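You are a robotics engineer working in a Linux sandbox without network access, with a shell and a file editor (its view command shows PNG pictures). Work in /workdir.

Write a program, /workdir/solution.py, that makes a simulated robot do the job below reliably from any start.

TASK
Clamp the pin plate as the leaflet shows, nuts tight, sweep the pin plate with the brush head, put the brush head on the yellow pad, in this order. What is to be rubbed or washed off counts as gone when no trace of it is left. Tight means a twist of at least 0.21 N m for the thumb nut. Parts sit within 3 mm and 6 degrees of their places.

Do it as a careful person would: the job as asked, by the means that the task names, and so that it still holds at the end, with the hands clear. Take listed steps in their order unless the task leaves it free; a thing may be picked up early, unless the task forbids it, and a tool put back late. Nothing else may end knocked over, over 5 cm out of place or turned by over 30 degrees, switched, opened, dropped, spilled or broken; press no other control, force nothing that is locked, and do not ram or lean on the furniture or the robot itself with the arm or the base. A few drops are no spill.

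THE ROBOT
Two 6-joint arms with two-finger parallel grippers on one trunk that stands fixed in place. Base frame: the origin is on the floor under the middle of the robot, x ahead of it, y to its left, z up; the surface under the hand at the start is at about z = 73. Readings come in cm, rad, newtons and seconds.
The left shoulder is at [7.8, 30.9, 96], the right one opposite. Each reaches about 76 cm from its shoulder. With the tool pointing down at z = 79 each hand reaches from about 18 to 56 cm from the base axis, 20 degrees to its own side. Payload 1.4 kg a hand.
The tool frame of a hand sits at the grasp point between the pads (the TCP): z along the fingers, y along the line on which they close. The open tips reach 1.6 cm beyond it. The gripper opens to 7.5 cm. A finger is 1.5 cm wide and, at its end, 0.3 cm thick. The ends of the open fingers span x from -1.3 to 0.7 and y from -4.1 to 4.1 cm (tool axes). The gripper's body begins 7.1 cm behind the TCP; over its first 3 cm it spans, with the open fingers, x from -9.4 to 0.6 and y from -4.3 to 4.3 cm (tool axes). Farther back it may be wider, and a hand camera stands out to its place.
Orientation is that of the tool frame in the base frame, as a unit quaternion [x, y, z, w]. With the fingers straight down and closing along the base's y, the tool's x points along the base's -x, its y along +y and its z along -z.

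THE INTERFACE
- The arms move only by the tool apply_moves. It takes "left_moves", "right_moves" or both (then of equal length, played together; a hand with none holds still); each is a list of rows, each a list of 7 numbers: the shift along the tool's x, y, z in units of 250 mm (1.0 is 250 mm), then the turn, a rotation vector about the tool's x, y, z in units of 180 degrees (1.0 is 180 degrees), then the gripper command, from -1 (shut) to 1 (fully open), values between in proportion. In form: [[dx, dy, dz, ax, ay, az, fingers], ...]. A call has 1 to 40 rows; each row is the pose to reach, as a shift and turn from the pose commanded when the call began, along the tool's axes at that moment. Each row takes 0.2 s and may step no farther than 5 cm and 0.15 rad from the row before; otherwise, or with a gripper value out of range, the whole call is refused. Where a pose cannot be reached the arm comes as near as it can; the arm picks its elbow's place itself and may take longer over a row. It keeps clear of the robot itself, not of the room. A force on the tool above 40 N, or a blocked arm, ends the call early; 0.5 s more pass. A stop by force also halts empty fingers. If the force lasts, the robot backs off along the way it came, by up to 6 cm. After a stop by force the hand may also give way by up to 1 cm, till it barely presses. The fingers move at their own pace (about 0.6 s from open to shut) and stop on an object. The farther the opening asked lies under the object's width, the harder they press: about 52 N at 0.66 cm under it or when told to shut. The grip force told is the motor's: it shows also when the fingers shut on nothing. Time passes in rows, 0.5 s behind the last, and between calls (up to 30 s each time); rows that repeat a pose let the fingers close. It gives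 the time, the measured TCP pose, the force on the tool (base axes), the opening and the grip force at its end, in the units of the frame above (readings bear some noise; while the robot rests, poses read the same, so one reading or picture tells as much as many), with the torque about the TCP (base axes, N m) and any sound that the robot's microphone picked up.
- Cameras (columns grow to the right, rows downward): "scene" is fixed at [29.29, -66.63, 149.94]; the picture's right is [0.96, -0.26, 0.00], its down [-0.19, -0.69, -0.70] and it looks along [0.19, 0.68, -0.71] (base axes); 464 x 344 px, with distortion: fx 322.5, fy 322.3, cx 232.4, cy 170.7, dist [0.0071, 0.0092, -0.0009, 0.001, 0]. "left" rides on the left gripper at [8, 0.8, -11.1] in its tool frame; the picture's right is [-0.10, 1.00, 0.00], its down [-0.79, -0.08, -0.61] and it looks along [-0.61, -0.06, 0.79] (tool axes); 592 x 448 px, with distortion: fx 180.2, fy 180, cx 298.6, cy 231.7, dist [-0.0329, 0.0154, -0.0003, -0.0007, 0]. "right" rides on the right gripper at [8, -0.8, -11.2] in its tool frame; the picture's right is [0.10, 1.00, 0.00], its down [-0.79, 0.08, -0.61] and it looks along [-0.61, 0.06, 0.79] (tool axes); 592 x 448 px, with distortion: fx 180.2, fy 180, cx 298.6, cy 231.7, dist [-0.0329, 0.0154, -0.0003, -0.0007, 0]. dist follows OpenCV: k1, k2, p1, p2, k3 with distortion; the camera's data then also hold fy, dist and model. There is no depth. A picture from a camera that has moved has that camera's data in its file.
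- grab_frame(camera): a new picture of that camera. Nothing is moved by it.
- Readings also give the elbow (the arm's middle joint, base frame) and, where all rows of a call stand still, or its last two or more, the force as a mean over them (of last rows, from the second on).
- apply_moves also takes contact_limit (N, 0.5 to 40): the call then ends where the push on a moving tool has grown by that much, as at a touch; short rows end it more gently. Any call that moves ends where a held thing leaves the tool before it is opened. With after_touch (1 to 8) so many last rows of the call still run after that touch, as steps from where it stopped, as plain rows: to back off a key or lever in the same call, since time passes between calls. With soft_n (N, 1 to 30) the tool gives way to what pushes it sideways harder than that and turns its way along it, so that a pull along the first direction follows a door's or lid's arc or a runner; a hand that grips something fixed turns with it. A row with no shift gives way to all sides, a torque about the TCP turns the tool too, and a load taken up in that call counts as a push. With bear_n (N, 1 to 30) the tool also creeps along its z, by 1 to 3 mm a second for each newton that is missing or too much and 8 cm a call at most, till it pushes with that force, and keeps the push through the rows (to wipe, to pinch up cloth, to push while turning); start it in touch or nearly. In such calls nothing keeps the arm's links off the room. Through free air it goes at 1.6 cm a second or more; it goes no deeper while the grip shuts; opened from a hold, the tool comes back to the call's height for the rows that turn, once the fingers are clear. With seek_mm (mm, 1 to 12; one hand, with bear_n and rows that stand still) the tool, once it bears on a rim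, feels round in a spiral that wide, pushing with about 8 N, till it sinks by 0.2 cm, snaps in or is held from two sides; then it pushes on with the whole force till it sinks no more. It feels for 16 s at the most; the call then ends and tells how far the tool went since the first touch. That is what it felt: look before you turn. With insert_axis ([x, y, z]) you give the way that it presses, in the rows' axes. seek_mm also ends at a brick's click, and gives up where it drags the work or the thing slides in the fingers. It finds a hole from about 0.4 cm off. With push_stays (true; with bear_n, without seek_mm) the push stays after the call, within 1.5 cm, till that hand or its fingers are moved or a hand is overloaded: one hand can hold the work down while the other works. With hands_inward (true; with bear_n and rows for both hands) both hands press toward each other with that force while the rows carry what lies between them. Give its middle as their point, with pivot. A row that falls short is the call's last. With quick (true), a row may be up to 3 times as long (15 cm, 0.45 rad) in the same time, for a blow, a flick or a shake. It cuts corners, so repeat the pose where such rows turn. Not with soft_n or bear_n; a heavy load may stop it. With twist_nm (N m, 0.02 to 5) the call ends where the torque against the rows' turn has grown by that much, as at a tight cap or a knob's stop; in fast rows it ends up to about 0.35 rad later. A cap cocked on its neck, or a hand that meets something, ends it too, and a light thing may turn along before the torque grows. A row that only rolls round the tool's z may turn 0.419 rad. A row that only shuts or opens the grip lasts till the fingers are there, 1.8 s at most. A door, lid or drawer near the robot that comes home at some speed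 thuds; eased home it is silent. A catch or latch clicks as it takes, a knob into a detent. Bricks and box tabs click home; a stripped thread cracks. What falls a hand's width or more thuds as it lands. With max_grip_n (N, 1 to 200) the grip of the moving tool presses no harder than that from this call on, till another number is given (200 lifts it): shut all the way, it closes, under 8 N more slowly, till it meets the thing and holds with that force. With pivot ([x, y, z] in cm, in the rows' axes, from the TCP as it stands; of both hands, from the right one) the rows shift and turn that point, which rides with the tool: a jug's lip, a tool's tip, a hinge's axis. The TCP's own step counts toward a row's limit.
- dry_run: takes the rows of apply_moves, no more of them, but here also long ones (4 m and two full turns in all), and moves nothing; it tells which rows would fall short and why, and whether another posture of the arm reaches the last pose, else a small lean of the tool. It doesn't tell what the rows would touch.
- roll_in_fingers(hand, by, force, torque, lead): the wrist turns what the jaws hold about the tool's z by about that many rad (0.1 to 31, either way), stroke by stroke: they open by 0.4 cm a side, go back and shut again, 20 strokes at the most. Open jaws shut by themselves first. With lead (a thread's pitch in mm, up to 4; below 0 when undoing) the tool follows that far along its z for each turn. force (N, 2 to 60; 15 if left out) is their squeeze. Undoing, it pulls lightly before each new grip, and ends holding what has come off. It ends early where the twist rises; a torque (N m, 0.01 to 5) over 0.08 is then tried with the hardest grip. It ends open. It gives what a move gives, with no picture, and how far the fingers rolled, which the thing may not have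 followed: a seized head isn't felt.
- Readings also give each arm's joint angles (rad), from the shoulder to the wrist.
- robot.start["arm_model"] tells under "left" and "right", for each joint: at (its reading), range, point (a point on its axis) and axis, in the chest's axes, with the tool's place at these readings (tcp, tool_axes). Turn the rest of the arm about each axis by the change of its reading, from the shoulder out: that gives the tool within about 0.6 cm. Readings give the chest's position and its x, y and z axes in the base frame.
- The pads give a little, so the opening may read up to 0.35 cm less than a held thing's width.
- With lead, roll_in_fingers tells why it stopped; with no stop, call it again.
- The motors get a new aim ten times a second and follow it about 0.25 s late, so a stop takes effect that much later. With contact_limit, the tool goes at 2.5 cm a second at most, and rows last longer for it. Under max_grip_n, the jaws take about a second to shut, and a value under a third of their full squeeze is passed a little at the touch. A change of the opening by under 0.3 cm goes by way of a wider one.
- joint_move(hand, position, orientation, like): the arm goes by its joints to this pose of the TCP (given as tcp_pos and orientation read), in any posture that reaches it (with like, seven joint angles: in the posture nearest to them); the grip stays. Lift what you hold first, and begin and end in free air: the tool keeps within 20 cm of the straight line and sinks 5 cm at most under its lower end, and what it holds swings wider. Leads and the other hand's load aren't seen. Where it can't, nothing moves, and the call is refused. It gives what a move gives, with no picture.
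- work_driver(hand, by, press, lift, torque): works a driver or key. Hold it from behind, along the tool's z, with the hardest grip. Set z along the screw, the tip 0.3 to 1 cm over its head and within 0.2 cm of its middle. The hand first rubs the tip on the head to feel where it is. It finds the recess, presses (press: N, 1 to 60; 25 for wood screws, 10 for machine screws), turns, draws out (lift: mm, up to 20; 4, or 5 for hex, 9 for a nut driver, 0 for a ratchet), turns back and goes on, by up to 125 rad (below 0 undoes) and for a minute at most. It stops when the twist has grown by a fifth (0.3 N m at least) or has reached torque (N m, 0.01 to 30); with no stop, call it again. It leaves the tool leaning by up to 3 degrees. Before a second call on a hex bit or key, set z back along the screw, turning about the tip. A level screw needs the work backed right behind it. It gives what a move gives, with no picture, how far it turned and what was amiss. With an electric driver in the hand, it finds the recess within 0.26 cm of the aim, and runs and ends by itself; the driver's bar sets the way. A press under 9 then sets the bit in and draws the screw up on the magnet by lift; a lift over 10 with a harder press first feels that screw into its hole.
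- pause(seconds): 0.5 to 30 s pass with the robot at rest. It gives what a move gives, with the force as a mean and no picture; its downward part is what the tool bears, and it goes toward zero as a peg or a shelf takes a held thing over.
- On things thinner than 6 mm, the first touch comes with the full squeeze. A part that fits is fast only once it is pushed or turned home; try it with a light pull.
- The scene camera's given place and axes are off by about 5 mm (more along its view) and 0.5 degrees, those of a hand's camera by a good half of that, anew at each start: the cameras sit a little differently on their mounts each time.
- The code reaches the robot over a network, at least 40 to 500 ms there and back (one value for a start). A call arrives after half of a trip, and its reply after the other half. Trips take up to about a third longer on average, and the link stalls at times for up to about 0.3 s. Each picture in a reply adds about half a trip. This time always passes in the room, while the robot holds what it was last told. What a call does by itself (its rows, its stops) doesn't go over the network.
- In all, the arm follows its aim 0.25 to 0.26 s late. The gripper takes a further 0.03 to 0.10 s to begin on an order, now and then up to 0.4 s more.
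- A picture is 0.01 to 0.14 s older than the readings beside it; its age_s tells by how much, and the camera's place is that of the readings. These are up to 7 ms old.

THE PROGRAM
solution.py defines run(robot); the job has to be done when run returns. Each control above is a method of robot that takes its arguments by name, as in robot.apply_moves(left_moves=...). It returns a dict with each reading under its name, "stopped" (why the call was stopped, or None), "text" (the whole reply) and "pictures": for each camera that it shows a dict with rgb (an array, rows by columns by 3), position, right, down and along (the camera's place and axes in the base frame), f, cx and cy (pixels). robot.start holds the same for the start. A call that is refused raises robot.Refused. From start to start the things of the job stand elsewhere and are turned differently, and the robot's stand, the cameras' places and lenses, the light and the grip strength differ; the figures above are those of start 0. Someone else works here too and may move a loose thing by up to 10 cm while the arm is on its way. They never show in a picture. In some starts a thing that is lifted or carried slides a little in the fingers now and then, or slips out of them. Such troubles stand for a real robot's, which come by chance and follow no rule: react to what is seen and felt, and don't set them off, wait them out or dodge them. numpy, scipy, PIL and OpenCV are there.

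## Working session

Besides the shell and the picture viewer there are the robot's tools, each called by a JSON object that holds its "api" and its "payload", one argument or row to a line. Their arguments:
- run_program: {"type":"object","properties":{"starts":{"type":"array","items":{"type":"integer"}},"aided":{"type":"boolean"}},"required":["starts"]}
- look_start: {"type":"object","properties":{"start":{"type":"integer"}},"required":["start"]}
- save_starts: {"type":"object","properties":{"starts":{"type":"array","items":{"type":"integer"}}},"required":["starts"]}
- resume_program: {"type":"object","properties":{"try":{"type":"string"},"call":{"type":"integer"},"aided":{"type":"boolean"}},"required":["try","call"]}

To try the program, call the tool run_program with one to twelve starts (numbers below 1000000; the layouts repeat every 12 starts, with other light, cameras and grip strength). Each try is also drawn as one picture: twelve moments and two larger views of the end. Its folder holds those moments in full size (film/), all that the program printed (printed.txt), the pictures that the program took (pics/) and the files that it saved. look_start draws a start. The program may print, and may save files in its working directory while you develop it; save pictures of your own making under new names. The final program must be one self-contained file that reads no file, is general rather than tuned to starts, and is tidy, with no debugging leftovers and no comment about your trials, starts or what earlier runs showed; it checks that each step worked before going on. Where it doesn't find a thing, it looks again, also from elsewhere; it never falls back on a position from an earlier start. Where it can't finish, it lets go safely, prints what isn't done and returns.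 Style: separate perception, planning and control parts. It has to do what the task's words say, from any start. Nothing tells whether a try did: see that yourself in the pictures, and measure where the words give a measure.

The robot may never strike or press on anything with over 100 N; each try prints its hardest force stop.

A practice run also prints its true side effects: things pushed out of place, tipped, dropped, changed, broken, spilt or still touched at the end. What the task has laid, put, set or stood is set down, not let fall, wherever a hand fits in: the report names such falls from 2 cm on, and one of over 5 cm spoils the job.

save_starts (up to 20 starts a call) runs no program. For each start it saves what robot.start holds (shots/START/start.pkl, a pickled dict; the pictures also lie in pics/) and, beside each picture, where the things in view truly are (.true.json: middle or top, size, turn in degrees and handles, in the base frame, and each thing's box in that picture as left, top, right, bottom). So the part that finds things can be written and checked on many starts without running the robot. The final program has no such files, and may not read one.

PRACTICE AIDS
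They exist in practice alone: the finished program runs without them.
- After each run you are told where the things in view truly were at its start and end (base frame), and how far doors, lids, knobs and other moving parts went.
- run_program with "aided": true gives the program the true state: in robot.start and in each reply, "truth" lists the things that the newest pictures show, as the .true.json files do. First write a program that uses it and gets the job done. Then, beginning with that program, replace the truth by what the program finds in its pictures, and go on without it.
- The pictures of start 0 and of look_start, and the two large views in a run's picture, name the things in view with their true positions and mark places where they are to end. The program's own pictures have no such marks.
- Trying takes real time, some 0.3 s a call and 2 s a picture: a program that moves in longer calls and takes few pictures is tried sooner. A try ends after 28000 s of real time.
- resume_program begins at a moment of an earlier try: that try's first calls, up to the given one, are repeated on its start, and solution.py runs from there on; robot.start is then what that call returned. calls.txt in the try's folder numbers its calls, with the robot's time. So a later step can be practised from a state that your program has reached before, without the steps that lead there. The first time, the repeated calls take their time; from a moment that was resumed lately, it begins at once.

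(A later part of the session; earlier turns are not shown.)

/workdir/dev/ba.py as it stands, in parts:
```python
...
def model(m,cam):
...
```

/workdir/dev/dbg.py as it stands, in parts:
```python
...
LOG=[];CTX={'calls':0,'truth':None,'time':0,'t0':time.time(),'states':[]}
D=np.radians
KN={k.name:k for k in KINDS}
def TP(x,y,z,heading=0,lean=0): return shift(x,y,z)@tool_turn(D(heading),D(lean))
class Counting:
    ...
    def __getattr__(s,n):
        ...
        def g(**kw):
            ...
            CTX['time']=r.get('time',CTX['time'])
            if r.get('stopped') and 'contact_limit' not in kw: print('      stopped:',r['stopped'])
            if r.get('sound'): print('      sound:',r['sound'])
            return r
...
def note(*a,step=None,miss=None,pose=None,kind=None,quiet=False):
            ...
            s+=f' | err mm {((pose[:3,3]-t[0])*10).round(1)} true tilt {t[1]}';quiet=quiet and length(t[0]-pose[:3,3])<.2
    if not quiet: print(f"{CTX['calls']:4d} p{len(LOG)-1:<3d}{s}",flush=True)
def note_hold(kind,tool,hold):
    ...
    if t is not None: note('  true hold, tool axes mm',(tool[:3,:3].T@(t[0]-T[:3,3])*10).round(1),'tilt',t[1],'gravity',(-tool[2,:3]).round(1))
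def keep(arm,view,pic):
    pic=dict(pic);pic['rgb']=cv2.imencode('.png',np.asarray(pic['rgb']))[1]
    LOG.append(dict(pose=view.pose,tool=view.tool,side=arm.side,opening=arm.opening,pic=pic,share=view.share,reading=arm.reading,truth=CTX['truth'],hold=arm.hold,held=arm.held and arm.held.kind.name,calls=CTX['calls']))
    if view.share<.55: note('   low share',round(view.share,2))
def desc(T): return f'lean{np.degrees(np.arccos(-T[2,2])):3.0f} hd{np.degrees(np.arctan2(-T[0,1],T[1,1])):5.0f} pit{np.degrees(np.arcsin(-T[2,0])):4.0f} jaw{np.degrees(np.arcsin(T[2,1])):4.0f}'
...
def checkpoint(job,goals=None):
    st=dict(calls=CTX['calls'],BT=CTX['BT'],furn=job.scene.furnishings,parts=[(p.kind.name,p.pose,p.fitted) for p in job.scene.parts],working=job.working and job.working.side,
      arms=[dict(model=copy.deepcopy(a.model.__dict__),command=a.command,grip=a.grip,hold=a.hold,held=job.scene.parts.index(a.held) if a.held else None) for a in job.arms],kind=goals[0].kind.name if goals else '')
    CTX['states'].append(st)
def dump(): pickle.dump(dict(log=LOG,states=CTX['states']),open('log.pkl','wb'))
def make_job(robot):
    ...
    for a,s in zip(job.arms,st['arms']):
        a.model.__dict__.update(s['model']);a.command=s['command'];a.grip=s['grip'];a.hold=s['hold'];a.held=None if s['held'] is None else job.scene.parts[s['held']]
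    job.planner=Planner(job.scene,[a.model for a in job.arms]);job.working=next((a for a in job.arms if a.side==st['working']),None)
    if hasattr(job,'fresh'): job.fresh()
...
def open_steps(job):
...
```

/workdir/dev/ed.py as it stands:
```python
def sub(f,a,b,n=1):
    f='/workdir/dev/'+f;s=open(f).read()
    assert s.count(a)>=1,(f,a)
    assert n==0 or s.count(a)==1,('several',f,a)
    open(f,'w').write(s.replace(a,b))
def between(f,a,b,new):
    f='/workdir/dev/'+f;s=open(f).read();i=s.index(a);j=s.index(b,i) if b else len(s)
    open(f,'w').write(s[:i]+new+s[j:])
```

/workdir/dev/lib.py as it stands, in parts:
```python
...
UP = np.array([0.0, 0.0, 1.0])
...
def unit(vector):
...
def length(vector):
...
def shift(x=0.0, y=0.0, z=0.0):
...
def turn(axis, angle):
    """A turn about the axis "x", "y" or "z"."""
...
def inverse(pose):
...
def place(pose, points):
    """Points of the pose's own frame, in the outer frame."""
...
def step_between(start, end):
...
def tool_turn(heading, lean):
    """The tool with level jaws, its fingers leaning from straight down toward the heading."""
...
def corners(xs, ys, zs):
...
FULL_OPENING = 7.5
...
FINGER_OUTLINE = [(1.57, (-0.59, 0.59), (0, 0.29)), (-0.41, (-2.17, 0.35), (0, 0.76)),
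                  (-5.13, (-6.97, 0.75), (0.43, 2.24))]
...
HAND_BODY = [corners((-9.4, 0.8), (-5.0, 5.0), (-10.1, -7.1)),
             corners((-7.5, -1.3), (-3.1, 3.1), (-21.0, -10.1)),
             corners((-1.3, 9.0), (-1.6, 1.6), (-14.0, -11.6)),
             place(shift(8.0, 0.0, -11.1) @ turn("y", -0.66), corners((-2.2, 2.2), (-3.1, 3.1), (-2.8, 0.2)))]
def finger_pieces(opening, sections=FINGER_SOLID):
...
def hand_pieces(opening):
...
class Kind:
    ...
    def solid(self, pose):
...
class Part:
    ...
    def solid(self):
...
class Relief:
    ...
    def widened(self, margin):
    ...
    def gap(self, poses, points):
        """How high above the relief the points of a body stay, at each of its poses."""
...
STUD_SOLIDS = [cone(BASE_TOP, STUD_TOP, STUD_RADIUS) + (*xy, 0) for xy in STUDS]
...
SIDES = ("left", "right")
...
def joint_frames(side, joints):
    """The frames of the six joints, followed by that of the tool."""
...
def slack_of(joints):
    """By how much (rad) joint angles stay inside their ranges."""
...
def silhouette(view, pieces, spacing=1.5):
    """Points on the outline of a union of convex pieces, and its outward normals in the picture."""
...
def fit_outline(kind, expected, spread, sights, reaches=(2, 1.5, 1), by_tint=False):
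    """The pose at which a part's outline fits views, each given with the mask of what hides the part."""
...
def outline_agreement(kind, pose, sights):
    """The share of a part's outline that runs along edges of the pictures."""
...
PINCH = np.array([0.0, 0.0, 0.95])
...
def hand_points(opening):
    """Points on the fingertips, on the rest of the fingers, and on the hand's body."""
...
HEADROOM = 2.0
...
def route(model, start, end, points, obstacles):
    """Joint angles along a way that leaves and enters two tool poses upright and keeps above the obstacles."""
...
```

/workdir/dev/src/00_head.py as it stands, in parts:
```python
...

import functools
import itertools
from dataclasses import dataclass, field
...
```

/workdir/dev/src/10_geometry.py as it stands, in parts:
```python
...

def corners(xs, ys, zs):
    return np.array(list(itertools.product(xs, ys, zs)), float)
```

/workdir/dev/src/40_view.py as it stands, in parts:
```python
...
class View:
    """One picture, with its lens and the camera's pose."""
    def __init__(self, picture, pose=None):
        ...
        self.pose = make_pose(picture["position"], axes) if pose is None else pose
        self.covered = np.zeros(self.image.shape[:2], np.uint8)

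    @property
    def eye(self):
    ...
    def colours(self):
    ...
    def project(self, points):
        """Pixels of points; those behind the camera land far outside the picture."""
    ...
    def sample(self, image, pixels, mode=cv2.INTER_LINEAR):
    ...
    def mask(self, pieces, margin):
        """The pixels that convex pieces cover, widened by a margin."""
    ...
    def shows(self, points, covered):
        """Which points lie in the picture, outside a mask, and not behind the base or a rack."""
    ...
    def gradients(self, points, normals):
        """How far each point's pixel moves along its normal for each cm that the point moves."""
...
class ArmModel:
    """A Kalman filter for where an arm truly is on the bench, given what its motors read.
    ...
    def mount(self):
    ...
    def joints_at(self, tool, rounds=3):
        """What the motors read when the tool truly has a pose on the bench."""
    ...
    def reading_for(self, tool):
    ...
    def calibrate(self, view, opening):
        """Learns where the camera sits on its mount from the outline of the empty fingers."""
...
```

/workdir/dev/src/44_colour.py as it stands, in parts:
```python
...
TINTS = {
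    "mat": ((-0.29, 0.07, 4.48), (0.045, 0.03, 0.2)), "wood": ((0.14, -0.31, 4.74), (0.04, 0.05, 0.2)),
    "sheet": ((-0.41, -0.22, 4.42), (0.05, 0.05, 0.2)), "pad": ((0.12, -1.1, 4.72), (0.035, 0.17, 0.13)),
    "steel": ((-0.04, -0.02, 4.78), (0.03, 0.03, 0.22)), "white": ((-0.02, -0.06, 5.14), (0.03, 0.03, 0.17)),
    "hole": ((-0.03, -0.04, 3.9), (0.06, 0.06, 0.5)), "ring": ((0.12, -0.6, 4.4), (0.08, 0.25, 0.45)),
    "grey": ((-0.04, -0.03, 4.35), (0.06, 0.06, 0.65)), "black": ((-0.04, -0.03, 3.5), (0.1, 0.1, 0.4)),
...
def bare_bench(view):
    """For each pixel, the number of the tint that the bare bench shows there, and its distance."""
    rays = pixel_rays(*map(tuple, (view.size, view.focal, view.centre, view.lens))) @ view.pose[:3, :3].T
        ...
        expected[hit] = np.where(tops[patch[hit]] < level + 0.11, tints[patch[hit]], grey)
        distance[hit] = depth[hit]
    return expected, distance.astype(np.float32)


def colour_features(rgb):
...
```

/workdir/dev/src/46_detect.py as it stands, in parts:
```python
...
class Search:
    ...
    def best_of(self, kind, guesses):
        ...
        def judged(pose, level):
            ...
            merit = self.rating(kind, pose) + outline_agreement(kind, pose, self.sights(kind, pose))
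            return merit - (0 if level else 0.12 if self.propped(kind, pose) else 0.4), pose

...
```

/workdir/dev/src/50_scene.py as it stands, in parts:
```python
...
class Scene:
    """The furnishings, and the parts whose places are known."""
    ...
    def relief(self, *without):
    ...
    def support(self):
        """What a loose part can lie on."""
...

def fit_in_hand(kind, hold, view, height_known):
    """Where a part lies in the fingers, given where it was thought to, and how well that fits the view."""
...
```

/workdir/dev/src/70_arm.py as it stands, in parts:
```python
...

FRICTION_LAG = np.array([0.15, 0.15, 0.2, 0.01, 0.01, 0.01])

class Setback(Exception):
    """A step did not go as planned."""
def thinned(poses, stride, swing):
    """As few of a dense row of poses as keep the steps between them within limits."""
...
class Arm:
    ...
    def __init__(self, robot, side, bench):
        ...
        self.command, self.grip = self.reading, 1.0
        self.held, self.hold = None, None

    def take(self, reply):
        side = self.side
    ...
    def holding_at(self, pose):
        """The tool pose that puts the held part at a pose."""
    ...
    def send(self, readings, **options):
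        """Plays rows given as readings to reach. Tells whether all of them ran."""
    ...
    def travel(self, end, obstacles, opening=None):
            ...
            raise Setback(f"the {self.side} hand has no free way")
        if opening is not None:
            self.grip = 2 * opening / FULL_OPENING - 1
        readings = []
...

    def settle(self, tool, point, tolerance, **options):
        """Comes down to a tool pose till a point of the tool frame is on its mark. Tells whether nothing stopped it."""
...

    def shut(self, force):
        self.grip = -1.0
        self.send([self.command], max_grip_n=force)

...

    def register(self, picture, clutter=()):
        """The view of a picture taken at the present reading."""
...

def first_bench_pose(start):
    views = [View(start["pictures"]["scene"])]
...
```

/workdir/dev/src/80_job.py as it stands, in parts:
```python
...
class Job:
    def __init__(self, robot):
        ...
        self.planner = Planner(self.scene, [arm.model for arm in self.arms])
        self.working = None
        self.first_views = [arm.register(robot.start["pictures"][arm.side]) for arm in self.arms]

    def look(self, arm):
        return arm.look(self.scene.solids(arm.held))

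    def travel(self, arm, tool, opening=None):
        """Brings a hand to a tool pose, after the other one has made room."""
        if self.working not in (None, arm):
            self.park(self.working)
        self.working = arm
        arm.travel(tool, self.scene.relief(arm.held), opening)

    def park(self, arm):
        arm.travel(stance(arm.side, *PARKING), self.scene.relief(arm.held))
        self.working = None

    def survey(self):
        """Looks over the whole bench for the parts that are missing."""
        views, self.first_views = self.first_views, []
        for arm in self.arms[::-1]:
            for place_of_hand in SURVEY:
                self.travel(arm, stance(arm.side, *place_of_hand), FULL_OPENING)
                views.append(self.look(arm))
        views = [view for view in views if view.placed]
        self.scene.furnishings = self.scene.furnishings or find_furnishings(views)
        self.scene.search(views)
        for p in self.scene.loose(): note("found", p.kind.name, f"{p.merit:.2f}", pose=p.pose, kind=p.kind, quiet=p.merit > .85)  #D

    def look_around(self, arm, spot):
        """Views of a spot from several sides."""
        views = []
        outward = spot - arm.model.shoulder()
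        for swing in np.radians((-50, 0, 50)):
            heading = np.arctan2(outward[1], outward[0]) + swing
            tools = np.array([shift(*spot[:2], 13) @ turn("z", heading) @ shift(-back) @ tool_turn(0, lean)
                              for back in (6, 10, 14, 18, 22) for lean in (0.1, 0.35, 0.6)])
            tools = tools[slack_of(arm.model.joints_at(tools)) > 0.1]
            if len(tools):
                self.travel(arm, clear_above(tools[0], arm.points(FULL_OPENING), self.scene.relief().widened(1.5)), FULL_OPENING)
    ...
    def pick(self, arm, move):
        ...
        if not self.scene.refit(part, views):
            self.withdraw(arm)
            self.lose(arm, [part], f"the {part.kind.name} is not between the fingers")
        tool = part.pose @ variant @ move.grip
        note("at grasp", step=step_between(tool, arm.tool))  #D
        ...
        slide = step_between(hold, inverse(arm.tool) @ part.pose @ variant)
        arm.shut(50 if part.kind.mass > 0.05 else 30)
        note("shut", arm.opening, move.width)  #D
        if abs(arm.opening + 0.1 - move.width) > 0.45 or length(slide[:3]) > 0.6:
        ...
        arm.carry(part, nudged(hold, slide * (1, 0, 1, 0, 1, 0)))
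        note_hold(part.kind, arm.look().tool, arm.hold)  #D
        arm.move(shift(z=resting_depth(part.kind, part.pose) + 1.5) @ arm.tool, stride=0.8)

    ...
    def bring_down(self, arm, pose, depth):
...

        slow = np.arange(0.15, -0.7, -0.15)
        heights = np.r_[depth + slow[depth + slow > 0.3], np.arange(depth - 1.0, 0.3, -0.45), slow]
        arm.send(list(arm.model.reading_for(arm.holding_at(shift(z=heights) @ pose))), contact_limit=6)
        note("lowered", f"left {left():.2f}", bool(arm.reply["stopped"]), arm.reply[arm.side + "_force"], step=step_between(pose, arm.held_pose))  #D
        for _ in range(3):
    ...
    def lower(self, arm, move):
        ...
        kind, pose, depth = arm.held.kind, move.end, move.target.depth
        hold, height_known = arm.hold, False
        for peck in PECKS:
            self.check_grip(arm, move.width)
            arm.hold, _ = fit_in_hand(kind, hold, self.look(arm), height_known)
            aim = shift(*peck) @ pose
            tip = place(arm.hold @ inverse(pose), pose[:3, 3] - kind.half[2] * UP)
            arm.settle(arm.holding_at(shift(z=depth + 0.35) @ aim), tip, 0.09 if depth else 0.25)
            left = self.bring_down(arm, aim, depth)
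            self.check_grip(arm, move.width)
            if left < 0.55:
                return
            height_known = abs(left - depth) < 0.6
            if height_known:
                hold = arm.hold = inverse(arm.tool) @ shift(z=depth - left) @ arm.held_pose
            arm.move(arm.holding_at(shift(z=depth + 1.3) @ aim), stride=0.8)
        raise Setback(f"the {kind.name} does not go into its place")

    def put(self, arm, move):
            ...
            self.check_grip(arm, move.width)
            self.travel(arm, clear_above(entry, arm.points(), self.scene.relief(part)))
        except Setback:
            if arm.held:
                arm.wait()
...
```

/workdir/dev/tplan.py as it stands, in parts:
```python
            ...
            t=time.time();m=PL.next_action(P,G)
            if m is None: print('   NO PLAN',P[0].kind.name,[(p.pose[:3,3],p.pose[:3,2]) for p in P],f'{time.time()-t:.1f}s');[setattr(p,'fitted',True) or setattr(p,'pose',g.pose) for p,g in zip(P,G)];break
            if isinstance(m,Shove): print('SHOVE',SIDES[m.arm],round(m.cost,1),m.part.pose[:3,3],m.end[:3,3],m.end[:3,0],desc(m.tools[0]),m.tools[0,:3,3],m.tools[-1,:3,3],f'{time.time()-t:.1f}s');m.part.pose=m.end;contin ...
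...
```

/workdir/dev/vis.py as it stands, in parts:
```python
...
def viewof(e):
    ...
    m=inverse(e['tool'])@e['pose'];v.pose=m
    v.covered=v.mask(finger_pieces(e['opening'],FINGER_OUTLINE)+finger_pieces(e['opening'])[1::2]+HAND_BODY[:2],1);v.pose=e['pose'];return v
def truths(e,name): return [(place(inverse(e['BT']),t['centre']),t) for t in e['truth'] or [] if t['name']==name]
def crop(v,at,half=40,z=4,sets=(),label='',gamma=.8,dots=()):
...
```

View /workdir/pics/a.png

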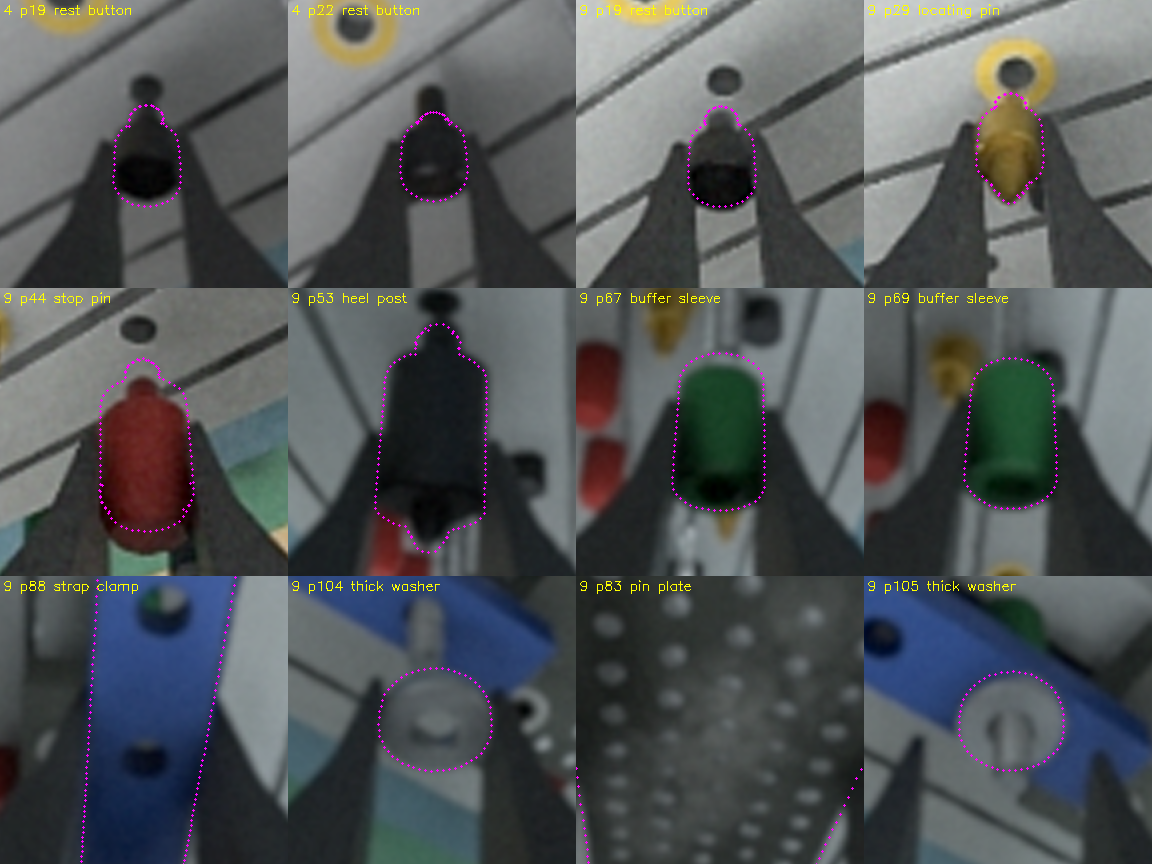

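```bash
cd /workdir/dev; cp -r src src_bak2; cat > src/62_watch.py <<'E'
# --------------------------------------------------------------------------------------
# Planning: where the free hand can watch the working one from.
# --------------------------------------------------------------------------------------

# Balls that cover an arm: shares of the way along its links, and places in the tool frame with radii.
LINK_BALLS = np.array([np.interp(np.arange(0, 3.01, 0.25), range(4), corner) for corner in np.eye(4)]).T
HAND_BALLS = np.array([(-4.4, 0, -15, 4.8), (8, 0, -12, 4), (3, 0, -12.5, 2.8), (-0.5, 2.2, 0, 2.6), (-0.5, -2.2, 0, 2.6),
                       *[(x, y, -8, 4) for x in (-7, -2) for y in (-2.5, 2.5)], (-2.5, 2.5, -4, 3.8), (-2.5, -2.5, -4, 3.8)])
BALL_RADII = np.r_[np.full(len(LINK_BALLS), 5.5), HAND_BALLS[:, 3]]


def arm_balls(model, joints):
    frames = model.frames(joints)
    links = LINK_BALLS @ np.stack([frame[..., :3, 3] for frame in frames[1:5]], -2)
    return np.concatenate([links, place(frames[6], HAND_BALLS[:, :3])], -2)


def arm_gaps(model, joints, balls):
    """How far an arm stays from the other one's balls, at each set of joint angles."""
    own = arm_balls(model, joints)
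    apart = length(own[:, :, None] - balls.reshape(-1, 3)) - BALL_RADII[:, None] - np.tile(BALL_RADII, len(balls))
    return apart.min((1, 2))


def watching_poses(model, lens, spot, blind, obstacles):
    """Tool poses from which a camera sees a spot from the side, with how well it sees along the blind direction."""
    distance, bearing, height, swing, lean = corners((17, 21, 25, 30), np.radians(np.arange(0, 360, 15)), (7, 10, 14),
                                                     np.radians((-40, -20, 0, 20, 40)), np.radians((10, 25, 40, 55))).T
    eyes = spot + np.c_[distance * np.cos(bearing), distance * np.sin(bearing), height]
    turns = tool_turn(bearing + np.pi + swing, lean)
    tools = shift(*(eyes - place(turns, model.mount()[:3, 3])).T) @ turns
    tools = tools[slack_of(model.joints_at(tools, rounds=0)) > 0.15]
    tools = tools[obstacles.widened(1.5).gap(tools, np.vstack(hand_points(FULL_OPENING))[::5]) > HEADROOM]
    local = place(inverse(tools @ model.mount()), np.array([spot, spot + blind]))
    pixels, moved = np.moveaxis(local[..., :2] / local[..., 2:] * lens.focal + lens.centre, 1, 0)
    inside = ((pixels > 45) & (pixels < lens.size - 45)).all(1)
    free = lens.sample(cv2.dilate(lens.covered, np.ones((41, 41), np.uint8)), pixels, cv2.INTER_NEAREST) == 0
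    return tools[inside & free], length(moved - pixels)[inside & free]


def watching_way(model, start, lens, part, hand, blind, balls, obstacles):
    """A way for the free hand to where it best sees a held part past the hand's pieces, or None."""
    tools, sharpness = watching_poses(model, lens, part.pose[:3, 3], blind, obstacles)
    roomy = arm_gaps(model, model.joints_at(tools, rounds=0), balls) > 3
    view, ranked = copy.copy(lens), []
    for tool in tools[roomy][np.argsort(-sharpness[roomy])[:150]]:
        view.pose = tool @ model.mount()
        points, normals = silhouette(view, part.solid, 1.0)
        seen = view.shows(points, lens.covered | view.mask(hand, 1))
        ranked.append((np.sum((view.gradients(points[seen], normals[seen]) @ blind) ** 2), tool))
    for _, tool in sorted(ranked, key=first, reverse=True)[:12]:
        legs = route(model, start, tool, np.vstack(hand_points(FULL_OPENING)), obstacles)
        if legs and arm_gaps(model, np.vstack(legs), balls).min() > 2:
            return legs
    return None


E
python - <<'E'
from ed import *
sub('src/00_head.py','import functools\n','import copy\nimport functools\n')
between('src/70_arm.py','        if opening is not None:\n            self.grip','    def settle(','''        self.follow(legs, opening)

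    def follow(self, legs, opening=None):
        """Goes along the legs of a route."""
        if opening is not None:
            self.grip = 2 * opening / FULL_OPENING - 1
        readings = []
        for joints, stride in zip(legs, (2.0, 3.5, 2.0)):
            readings += thinned(joint_frames(self.side, joints)[6], stride, 0.13)
        self.parked = False
        if not self.send(self.rows_through(readings + readings[-1:], 4.0)):
            raise Setback(f"the {self.side} hand was stopped on its way")
        self.drop_lag()

''')
sub('src/70_arm.py','self.held, self.hold = None, None\n','self.held, self.hold = None, None\n        self.parked = False\n')
between('src/70_arm.py','    def register(','def first_bench_pose','''    def pieces(self):
        """The hand as convex pieces on the bench."""
        return [place(self.tool, piece) for piece in hand_pieces(self.opening)]

    def register(self, picture, parts=(), other_hand=()):
        """The view of a picture taken at the present reading."""
        view = View(picture)
        if self.model.calibrations < 5 and not self.held:
            self.model.calibrate(view, self.opening)
        view.pose = self.model.mount()
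        view.covered = view.mask(finger_pieces(self.opening, FINGER_OUTLINE) + finger_pieces(self.opening)[1::2] + HAND_BODY[:2], 1)
        clutter = STUD_SOLIDS + [piece for part in parts for piece in part.solid] + list(other_hand)
        view.placed = self.model.register(view, self.reading, clutter)
        view.tool = view.pose @ inverse(self.model.mount())
        view.covered |= view.mask(other_hand, 1)
        view.backdrop = [part for part in parts if part.fitted]
        keep(self, view, picture, other_hand)  #D
        return view

    def look(self, parts=(), other_hand=()):
        return self.register(self.robot.grab_frame(camera=self.side)["pictures"][self.side], parts, other_hand)


''')
sub('src/40_view.py','''        self.covered = np.zeros(self.image.shape[:2], np.uint8)
''','''        self.covered = np.zeros(self.image.shape[:2], np.uint8)
        self.backdrop = []
''')
sub('src/44_colour.py','''        distance[hit] = depth[hit]
''','''        distance[hit] = depth[hit]
    for part in sorted(view.backdrop, key=lambda part: part.pose[2, 3]):
        expected[view.mask(part.solid, 0) > 0] = list(TINTS).index(part.kind.tints[-1])
''')
sub('src/44_colour.py','the number of the tint that the bare bench shows there, and its distance','the number of the tint that the bench and its fitted parts show there, and the distance')
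sub('src/46_detect.py','''            return merit - (0 if level else''','''            if not level and self.support.gap(pose, kind.rim) < -0.25:
                merit -= 0.5
            return merit - (0 if level else''')
between('src/50_scene.py','def fit_in_hand(',None,'''def outline_scores(view, kind, pose, offsets):
    """How much speaks for a part's outline in a view, for each of some shifts of its pose."""
    points, normals = silhouette(view, kind.solid(pose), 1.0)
    points = points + offsets[:, None]
    pixels = view.project(points)
    evidence = functools.reduce(np.maximum, [view.colours.evidence(tint) for tint in kind.filling])
    inside, outside = (view.sample(view.image, pixels + side * normals) for side in (-1.0, 1.0))
    contrast = np.minimum(length((inside - outside) / (inside + outside + 20)) / 0.2, 1)
    ending = view.sample(evidence, pixels - 1.5 * normals) - view.sample(evidence, pixels + 1.5 * normals)
    return ((contrast - 0.4 + 0.3 * ending) * view.shows(points, view.covered)).sum(1)


def fit_in_hand(kind, hold, views):
    """Where a part lies in the fingers of the first view's hand, given where it was thought to."""
    tool = views[0].tool
    axes = np.kron(np.eye(2), tool[:3, :3])
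    spread = axes @ np.diag(np.square((0.2, 0.04, 0.2, 0.015, 0.06, 0.015))) @ axes.T
    slides = corners(np.arange(-8, 9) * 0.1, [0], np.arange(-8, 9) * 0.1) @ tool[:3, :3].T

    def merits(pose, offsets):
        step = step_between(tool @ hold, pose)
        unlikely = np.log1p(length(step[:3] + offsets) ** 2 / 0.15 ** 2 + length(step[3:]) ** 2 / 0.04 ** 2)
        return sum(outline_scores(view, kind, pose, offsets) for view in views) - 2.0 * unlikely

    guesses = []
    for swing in np.radians(np.arange(-36, 37, 6)):
        pose = tool @ shift(*PINCH) @ turn("y", swing) @ shift(*-PINCH) @ hold
        scores = merits(pose, slides)
        guesses.append((scores.max(), shift(*slides[scores.argmax()]) @ pose))
    sights = [(view, view.covered) for view in views]
    guesses = [tool @ hold] + [pose for _, pose in sorted(guesses, key=first, reverse=True)[:3]]
    fits = [fit_outline(kind, guess, spread, sights) for guess in guesses]
    pose = max(fits, key=lambda pose: merits(pose, np.zeros((1, 3)))[0])
    note("  in hand", len(views), [round(outline_agreement(kind, pose, [sight]), 2) for sight in sights], step=step_between(hold, inverse(tool) @ pose), pose=pose, kind=kind)  #D
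    return inverse(tool) @ pose


''')
between('src/80_job.py','        self.working = None\n        self.first_views','    def survey(','''        self.first_views = [arm.register(robot.start["pictures"][arm.side]) for arm in self.arms]
        self.lenses = dict(zip(self.arms, self.first_views))

    def other(self, arm):
        return self.arms[1 - self.arms.index(arm)]

    def look(self, arm):
        for holder in self.arms:
            if holder.held:
                holder.held.pose = holder.held_pose
        return arm.look(self.scene.parts, [] if self.other(arm).parked else self.other(arm).pieces())

    def travel(self, arm, tool, opening=None):
        """Brings a hand to a tool pose, after the other one has made room."""
        self.park(self.other(arm))
        arm.travel(tool, self.scene.relief(arm.held), opening)

    def park(self, arm):
        if not arm.parked:
            arm.travel(stance(arm.side, *PARKING), self.scene.relief(arm.held))
            arm.parked = True

    def watch(self, arm, lowest):
        """Brings the free hand to where it sees the part that a hand holds, and leaves room down to a tool pose."""
        watcher, part = self.other(arm), Part(arm.held.kind, arm.held_pose)
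        blind = unit(part.pose[:3, 3] - place(arm.tool, arm.model.mount()[:3, 3]))
        balls = arm_balls(arm.model, arm.model.joints_at(np.array([arm.tool, lowest])))
        legs = watching_way(watcher.model, watcher.tool, self.lenses[watcher], part, arm.pieces(), blind, balls, self.scene.relief())
        if legs:
            watcher.follow(legs, FULL_OPENING)

    def look_with_both(self, arm):
        views = [self.look(arm)]
        if not self.other(arm).parked:
            views += [view for view in [self.look(self.other(arm))] if view.placed]
        return views

''')
between('src/80_job.py','        slow = np.arange(0.15','        note("lowered"','''        rim = depth + np.arange(0.25, -0.35, -0.08) if depth else []
        heights = np.r_[rim, np.arange(depth - 0.6, 0.3, -0.4), np.arange(0.2, -0.6, -0.1)]
        arm.send(list(arm.model.reading_for(arm.holding_at(shift(z=heights) @ pose))), contact_limit=5)
''')
between('src/80_job.py','        hold, height_known = arm.hold, False','        raise Setback(f"the {kind.name} does not go','''        for peck in PECKS:
            self.check_grip(arm, move.width)
            arm.hold = fit_in_hand(kind, arm.hold, self.look_with_both(arm))
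            aim = shift(*peck) @ pose
            tip = place(arm.hold @ inverse(pose), pose[:3, 3] - kind.half[2] * UP)
            arm.settle(arm.holding_at(shift(z=depth + 0.35) @ aim), tip, 0.09 if depth else 0.25)
            left = self.bring_down(arm, aim, depth)
            self.check_grip(arm, move.width)
            if left < 0.4:
                return
            arm.move(arm.holding_at(shift(z=depth + 1.3) @ aim), stride=0.8)
''')
sub('src/80_job.py','''relief(part)))
        except''','''relief(part)))
            self.watch(arm, move.end @ move.grip)
        except''')
sub('src/80_job.py','''        self.withdraw(arm)
        views = [self.look(arm)]
        if not goal:''','''        self.withdraw(arm)
        views = self.look_with_both(arm)
        if not goal:''')
sub('src/80_job.py','''        arm.shut(50 if part.kind.mass > 0.05 else 30)
''','''        before = arm.tool
        arm.shut()
        note("moved in shut", step=step_between(before, arm.tool))  #D
''')
sub('src/80_job.py','''        note_hold(part.kind, arm.look().tool, arm.hold)  #D
''','')
sub('src/70_arm.py','''    def shut(self, force):
        self.grip = -1.0
        self.send([self.command], max_grip_n=force)''','''    def shut(self):
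        self.grip = -1.0
        self.send([self.command], max_grip_n=GRIP_FORCE)''')
sub('src/70_arm.py','FRICTION_LAG =','GRIP_FORCE = 50\nFRICTION_LAG =')
sub('dbg.py','def keep(arm,view,pic):','def keep(arm,view,pic,other=()):')
sub('dbg.py',"calls=CTX['calls']))\n    if view.share","calls=CTX['calls'],other=other,back=[(p.kind.name,p.pose) for p in view.backdrop]))\n    if view.share")
sub('dbg.py',"""    if not quiet: print(f"{CTX['calls']:4d} p{len(LOG)-1:<3d}{s}",flush=True)""","""    if not quiet: NOTES.write(f"{CTX['calls']:4d} p{len(LOG)-1:<3d} {s}\\n");NOTES.flush()""")
sub('dbg.py',"D=np.radians\n","D=np.radians;NOTES=open('notes.txt','w')\n")
sub('dbg.py',"print('      stopped:',r['stopped'])","note('      stopped:',r['stopped'])")
sub('dbg.py',"if r.get('sound'): print('      sound:',r['sound'])","for k in r:\n                if 'sound' in k or 'heard' in k: note('      sound:',r[k])")
sub('dbg.py',",working=job.working and job.working.side,",",lenses=[(v.size,v.focal,v.centre,v.lens,v.covered) for v in job.lenses.values()],")
sub('dbg.py',"grip=a.grip,hold","grip=a.grip,parked=a.parked,hold")
sub('dbg.py',"a.grip=s['grip'];","a.grip=s['grip'];a.parked=s['parked'];")
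sub('dbg.py',";job.working=next((a for a in job.arms if a.side==st['working']),None)","""
    job.lenses={}
    for a,l in zip(job.arms,st['lenses']):
        v=job.lenses[a]=View.__new__(View);v.size,v.focal,v.centre,v.lens,v.covered=l;v.image=np.zeros(v.covered.shape+(3,),'f4')""")
sub('vis.py',"v.pose=e['pose'];return v","v.pose=e['pose']\n    v.covered|=v.mask(e.get('other',()),1);v.backdrop=[Part(KN[n],T,True) for n,T in e.get('back',())];return v")
E
cat > e5.py <<'E'
def run(robot):
    try:
        job=make_job(robot)
        for goals in open_steps(job)[:8]: job.fill(goals)
        checkpoint(job)
    except Exception: print(traceback.format_exc()[-300:]);note(traceback.format_exc())
    finally: dump()
E
./mk.sh e5.py; cat > t.py <<'E'
from vis import *
import time
D=pickle.load(open('../runs/017_start9/log.pkl','rb'));L=loadlog('017_start9')
st=D['states'][12];models=[]
for h,s in zip(SIDES,st['arms']):
    m=ArmModel(h,st['BT']);m.__dict__.update(s['model']);models.append(m)
sc=Scene();sc.furnishings=st['furn'];sc.parts=[Part(KN[n],T,f) for n,T,f in st['parts']]
lens=[viewof(L[0]),viewof(L[1])]
for p in(19,24,29,44,53,62,67,78,83,88,99,104):
    e=L[p];k=SIDES.index(e['side']);T=e['tool'];part=Part(KN[e['held']],T@e['hold']);t=time.time()
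    blind=unit(part.pose[:3,3]-e['pose'][:3,3]);balls=arm_balls(models[k],models[k].joints_at(np.array([T,shift(z=-3)@T])))
    w=models[1-k];legs=watching_way(w,stance(w.side,*PARKING),lens[1-k],part,[place(T,q) for q in hand_pieces(e['opening'])],blind,balls,sc.relief())
    if legs is None: print(p,None);continue
    W=w.frames(legs[2][-1])[6];eye=(W@w.mount())[:3,3];d=part.pose[:3,3]-eye
    print(p,e['side'],e['held'],'tcp',W[:3,3].round(0),'lean',np.degrees(np.arccos(-W[2,2])).round(),'eye->',d.round(0),'angle to blind',np.degrees(np.arccos(unit(d)@blind)).round(),f'{time.time()-t:.1f}s')
E
OMP_NUM_THREADS=1 python t.py
```

```text
Traceback (most recent call last):
  File "/workdir/dev/t.py", line 12, in <module>
    w=models[1-k];legs=watching_way(w,stance(w.side,*PARKING),lens[1-k],part,[place(T,q) for q in hand_pieces(e['opening'])],blind,balls,sc.relief())
                       ~~~~~~~~~~~~^^^^^^^^^^^^^^^^^^^^^^^^^^^^^^^^^^^^^^^^^^^^^^^^^^^^^^^^^^^^^^^^^^^^^^^^^^^^^^^^^^^^^^^^^^^^^^^^^^^^^^^^^^^^^^^^^^
  File "/workdir/dev/lib.py", line 1736, in watching_way
    tools, sharpness = watching_poses(model, lens, part.pose[:3, 3], blind, obstacles)
                       ~~~~~~~~~~~~~~^^^^^^^^^^^^^^^^^^^^^^^^^^^^^^^^^^^^^^^^^^^^^^^^^
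  File "/workdir/dev/lib.py", line 1720, in watching_poses
    distance, bearing, height, swing, lean = corners((17, 21, 25, 30), np.radians(np.arange(0, 360, 15)), (7, 10, 14),
                                             ~~~~~~~^^^^^^^^^^^^^^^^^^^^^^^^^^^^^^^^^^^^^^^^^^^^^^^^^^^^^^^^^^^^^^^^^^
TypeError: corners() takes 3 positional arguments but 5 were given
```

```bash
cd /workdir/dev; python - <<'E'
from ed import *
sub('src/10_geometry.py','''def corners(xs, ys, zs):
    return np.array(list(itertools.product(xs, ys, zs)), float)''','''def corners(*ranges):
    """Every combination of one value from each range."""
    return np.array(list(itertools.product(*ranges)), float)''')
E
./mk.sh e5.py; OMP_NUM_THREADS=1 python t.py
```

```text
19 left rest button tcp [-10.  -3.  17.] lean 55.0 eye-> [  5.  20. -10.] angle to blind 80.0 0.3s
24 left rest button tcp [-19. -10.  20.] lean 55.0 eye-> [ 18.  18. -14.] angle to blind 81.0 0.3s
29 left locating pin tcp [-13.  -3.  17.] lean 55.0 eye-> [  5.  20. -10.] angle to blind 72.0 0.3s
44 left stop pin tcp [ -8. -11.  17.] lean 55.0 eye-> [  5.  20. -10.] angle to blind 87.0 0.3s
53 right heel post tcp [-17. -10.  21.] lean 55.0 eye-> [ 18. -18. -14.] angle to blind 100.0 0.3s
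62 left heel post tcp [-17.   9.  22.] lean 55.0 eye-> [ 18.  18. -14.] angle to blind 95.0 0.3s
67 right buffer sleeve tcp [-13.   1.  27.] lean 55.0 eye-> [  6. -24. -14.] angle to blind 113.0 0.2s
78 right buffer sleeve tcp [-18.  14.  26.] lean 55.0 eye-> [ 18. -18. -14.] angle to blind 91.0 0.2s
83 right pin plate tcp [14.  8. 17.] lean 55.0 eye-> [-12. -22. -10.] angle to blind 112.0 0.3s
88 right strap clamp tcp [-16.  -2.  19.] lean 55.0 eye-> [ 12. -22.  -7.] angle to blind 105.0 0.2s
99 left strap clamp tcp [-16.   2.  19.] lean 55.0 eye-> [12. 22. -7.] angle to blind 105.0 0.2s
104 right thick washer tcp [-12.  -2.  22.] lean 55.0 eye-> [  5. -20. -10.] angle to blind 82.0 0.2s
```

{"api": "run_program", "payload": {
  "starts": [9,4,21,16],
  "aided": true
}}

```text
start 9: the program ran to its end; ended at 771 s after 359 calls; force stops 0; side effects: none; picture: runs/018_start9/film.png
truly, at the start (base frame, cm): locating pin middle [50.6, 38.7, 75.6], turned 128.0 degrees; locating pin middle [59.1, 18.3, 75.6], turned -39.0 degrees; rest button middle [64.9, 10.7, 74.2], turned -11.0 degrees; rest button middle [54.3, 40.0, 75.0], turned 86.0 degrees; stop pin middle [44.4, 43.3, 75.7], turned 134.0 degrees; stop pin middle [61.6, 34.2, 74.9], turned -2.0 degrees; pin plate middle [56.5, -24.8, 74.7], turned -90.0 degrees; heel post middle [66.7, 7.1, 75.5], turned -89.0 degrees; buffer sleeve middle [58.0, -9.7, 75.1], turned -164.0 degrees; strap clamp middle [43.1, -20.4, 74.4], turned 90.0 degrees; thick washer middle [37.4, -19.0, 74.8], turned -90.0 degrees; heel post middle [60.4, -4.9, 76.3], turned -48.0 degrees; buffer sleeve middle [65.0, -19.2, 74.3], turned 178.0 degrees; strap clamp middle [43.1, -33.1, 74.4], turned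 -90.0 degrees; thick washer middle [37.4, -24.5, 74.8], turned -90.0 degrees; thumb nut middle [37.4, -30.0, 74.6], turned -90.0 degrees
truly, at the end (base frame, cm): locating pin middle [48.8, -3.8, 77.4], turned -62.0 degrees; rest button middle [45.8, -3.8, 76.8], turned -20.0 degrees; pin plate middle [53.9, -25.7, 74.7], turned -86.0 degrees; buffer sleeve middle [58.0, -9.7, 75.1], turned -164.0 degrees; strap clamp middle [43.1, -20.4, 74.4], turned 90.0 degrees; thick washer middle [37.4, -19.0, 74.8], turned -90.0 degrees; heel post middle [47.3, -11.4, 78.1], turned -15.0 degrees; buffer sleeve middle [47.3, -8.1, 78.1], turned -112.0 degrees; strap clamp middle [43.1, -33.1, 74.4], turned -90.0 degrees; thick washer middle [37.4, -24.5, 74.8], turned -90.0 degrees; thumb nut middle [37.4, -30.0, 74.6], turned -90.0 degrees; thumb nut middle [58.5, -39.0, 74.6], turned 71.0 degrees; brush head middle [54.1, 29.6, 78.3], turned 25.0 degrees; yellow pad top [56.3, 36.5, 73.8], turned -90.0 degrees; slotted fixture table middle [47.3, 2.0, 78.5], turned -90.0 degrees; fixture kit board middle [44.8, 2.0, 74.0], turned -90.0 degrees
 File "solution.py", line 2271, in run
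    for goals in open_steps(job)[:8]: job.fill(goals)
                                      ~~~~~~~~^^^^^^^
  File "solution.py", line 2193, in fill
    raise Setback(f"a {kind.name} could not be fitted")
<run_path>.Setback: a buffer sleeve could not be fitted

start 4: the program ran to its end; ended at 547 s after 291 calls; force stops 0; side effects: none; picture: runs/018_start4/film.png
truly, at the start (base frame, cm): locating pin middle [60.5, 11.3, 75.6], turned 172.0 degrees; locating pin middle [65.7, 18.2, 74.8], turned 68.0 degrees; rest button middle [58.5, 15.9, 75.0], turned -71.0 degrees; rest button middle [51.0, 43.3, 75.0], turned -36.0 degrees; stop pin middle [40.9, 42.7, 75.7], turned -35.0 degrees; stop pin middle [59.1, -0.2, 75.7], turned -124.0 degrees; pin plate middle [56.5, -24.8, 74.7], turned -90.0 degrees; heel post middle [48.1, -27.4, 76.3], turned -95.0 degrees; buffer sleeve middle [66.1, -8.7, 74.3], turned 121.0 degrees; strap clamp middle [43.1, -20.4, 74.4], turned 90.0 degrees; thick washer middle [37.4, -19.0, 74.8], turned -90.0 degrees; heel post middle [65.1, -27.1, 75.5], turned -54.0 degrees; buffer sleeve middle [48.8, -39.1, 75.1], turned 120.0 degrees; strap clamp middle [43.1, -33.1, 74.4], turned -90.0 degrees; thick washer middle [37.4, -24.5, 74.8], turned -90.0 degrees; thumb nut middle [37.4, -30.0, 74.6], turned -90.0 degrees
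truly, at the end (base frame, cm): locating pin middle [45.8, 7.8, 77.4], turned 170.0 degrees; rest button middle [45.8, -3.8, 76.8], turned -51.0 degrees; pin plate middle [56.5, -24.8, 74.7], turned -90.0 degrees; heel post middle [47.3, -11.4, 78.1], turned -12.0 degrees; buffer sleeve middle [66.1, -8.7, 74.3], turned 121.0 degrees; strap clamp middle [43.1, -20.4, 74.4], turned 90.0 degrees; thick washer middle [37.4, -19.0, 74.8], turned -90.0 degrees; heel post middle [65.1, -27.1, 75.5], turned -54.0 degrees; buffer sleeve middle [48.8, -39.1, 75.1], turned 120.0 degrees; strap clamp middle [43.1, -33.1, 74.4], turned -90.0 degrees; thick washer middle [37.4, -24.5, 74.8], turned -90.0 degrees; thumb nut middle [37.4, -30.0, 74.6], turned -90.0 degrees; thumb nut middle [60.5, -12.3, 74.6], turned 153.0 degrees; brush head middle [56.2, 35.8, 78.3], turned 46.0 degrees; lens case middle [44.1, -54.7, 74.5], turned -90.0 degrees; slotted fixture table middle [47.3, 2.0, 78.5], turned -90.0 degrees
):
  File "solution.py", line 2271, in run
    for goals in open_steps(job)[:8]: job.fill(goals)
                                      ~~~~~~~~^^^^^^^
  File "solution.py", line 2193, in fill
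    raise Setback(f"a {kind.name} could not be fitted")
<run_path>.Setback: a heel post could not be fitted

start 21: the program ran to its end; ended at 728 s after 354 calls; force stops 0; side effects: none; picture: runs/018_start21/film.png
truly, at the start (base frame, cm): locating pin middle [50.6, 38.7, 75.6], turned 128.0 degrees; locating pin middle [59.1, 18.3, 75.6], turned -39.0 degrees; rest button middle [64.9, 10.7, 74.2], turned -11.0 degrees; rest button middle [54.3, 40.0, 75.0], turned 86.0 degrees; stop pin middle [44.4, 43.3, 75.7], turned 134.0 degrees; stop pin middle [61.6, 34.2, 74.9], turned -2.0 degrees; pin plate middle [56.5, -24.8, 74.7], turned -90.0 degrees; heel post middle [66.7, 7.1, 75.5], turned -89.0 degrees; buffer sleeve middle [58.0, -9.7, 75.1], turned -164.0 degrees; strap clamp middle [43.1, -20.4, 74.4], turned 90.0 degrees; thick washer middle [37.4, -19.0, 74.8], turned -90.0 degrees; heel post middle [60.4, -4.9, 76.3], turned -48.0 degrees; buffer sleeve middle [65.0, -19.2, 74.3], turned 178.0 degrees; strap clamp middle [43.1, -33.1, 74.4], turned -90.0 degrees; thick washer middle [37.4, -24.5, 74.8], turned -90.0 degrees; thumb nut middle [37.4, -30.0, 74.6], turned -90.0 degrees
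truly, at the end (base frame, cm): stop pin middle [51.2, 4.8, 77.5], turned 83.0 degrees; stop pin middle [51.2, -0.8, 77.5], turned -39.0 degrees; pin plate middle [47.3, 2.1, 78.9], turned -90.0 degrees; heel post middle [47.3, 15.4, 78.1], turned -119.0 degrees; buffer sleeve middle [47.3, -8.1, 78.1], turned -109.0 degrees; strap clamp middle [47.4, 12.7, 80.4], turned 90.0 degrees; thick washer middle [39.9, -15.1, 74.0], turned -96.0 degrees; heel post middle [47.3, -11.4, 78.1], turned -15.0 degrees; strap clamp middle [47.3, -8.7, 80.4], turned -90.0 degrees; thick washer middle [47.4, -8.2, 81.3], turned -77.0 degrees; thumb nut middle [37.4, -30.0, 74.6], turned -90.0 degrees; brush head middle [54.1, 29.6, 78.3], turned 25.0 degrees; yellow pad top [56.3, 36.5, 73.8], turned -90.0 degrees; slotted fixture table middle [47.3, 2.0, 78.5], turned -90.0 degrees; fixture kit board middle [44.8, 2.0, 74.0], turned -90.0 degrees; fixture leaflet middle [83.2, 4.0, 86.3], turned -93.0 degrees
  File "solution.py", line 2271, in run
    for goals in open_steps(job)[:8]: job.fill(goals)
                                      ~~~~~~~~^^^^^^^
  File "solution.py", line 2193, in fill
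    raise Setback(f"a {kind.name} could not be fitted")
<run_path>.Setback: a thick washer could not be fitted

start 16: the program ran to its end; ended at 531 s after 285 calls; force stops 0; side effects: none; picture: runs/018_start16/film.png
truly, at the start (base frame, cm): locating pin middle [60.5, 11.3, 75.6], turned 172.0 degrees; locating pin middle [65.7, 18.2, 74.8], turned 68.0 degrees; rest button middle [58.5, 15.9, 75.0], turned -71.0 degrees; rest button middle [51.0, 43.3, 75.0], turned -36.0 degrees; stop pin middle [40.9, 42.7, 75.7], turned -35.0 degrees; stop pin middle [59.1, -0.2, 75.7], turned -124.0 degrees; pin plate middle [56.5, -24.8, 74.7], turned -90.0 degrees; heel post middle [48.1, -27.4, 76.3], turned -95.0 degrees; buffer sleeve middle [66.1, -8.7, 74.3], turned 121.0 degrees; strap clamp middle [43.1, -20.4, 74.4], turned 90.0 degrees; thick washer middle [37.4, -19.0, 74.8], turned -90.0 degrees; heel post middle [65.1, -27.2, 75.5], turned -54.0 degrees; buffer sleeve middle [48.8, -39.1, 75.1], turned 120.0 degrees; strap clamp middle [43.1, -33.1, 74.4], turned -90.0 degrees; thick washer middle [37.4, -24.5, 74.8], turned -90.0 degrees; thumb nut middle [37.4, -30.0, 74.6], turned -90.0 degrees
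truly, at the end (base frame, cm): locating pin middle [45.8, 7.8, 77.4], turned 170.0 degrees; locating pin middle [48.8, -3.8, 77.4], turned 40.0 degrees; rest button middle [45.8, -3.8, 76.8], turned -55.0 degrees; rest button middle [48.8, 7.8, 76.8], turned -79.0 degrees; stop pin middle [51.2, 4.8, 77.5], turned -88.0 degrees; stop pin middle [51.2, -0.8, 77.5], turned -130.0 degrees; pin plate middle [56.5, -24.8, 74.7], turned -90.0 degrees; heel post middle [47.3, -11.4, 78.1], turned -13.0 degrees; buffer sleeve middle [66.1, -8.7, 74.3], turned 121.0 degrees; strap clamp middle [43.1, -20.4, 74.4], turned 90.0 degrees; thick washer middle [37.4, -19.0, 74.8], turned -90.0 degrees; heel post middle [65.1, -27.2, 75.5], turned -54.0 degrees; buffer sleeve middle [48.8, -39.1, 75.1], turned 120.0 degrees; strap clamp middle [43.1, -33.1, 74.4], turned -90.0 degrees; thick washer middle [37.4, -24.5, 74.8], turned -90.0 degrees; thumb nut middle [37.4, -30.0, 74.6], turned -90.0 degrees
):
  File "solution.py", line 2271, in run
    for goals in open_steps(job)[:8]: job.fill(goals)
                                      ~~~~~~~~^^^^^^^
  File "solution.py", line 2193, in fill
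    raise Setback(f"a {kind.name} could not be fitted")
<run_path>.Setback: a heel post could not be fitted
```

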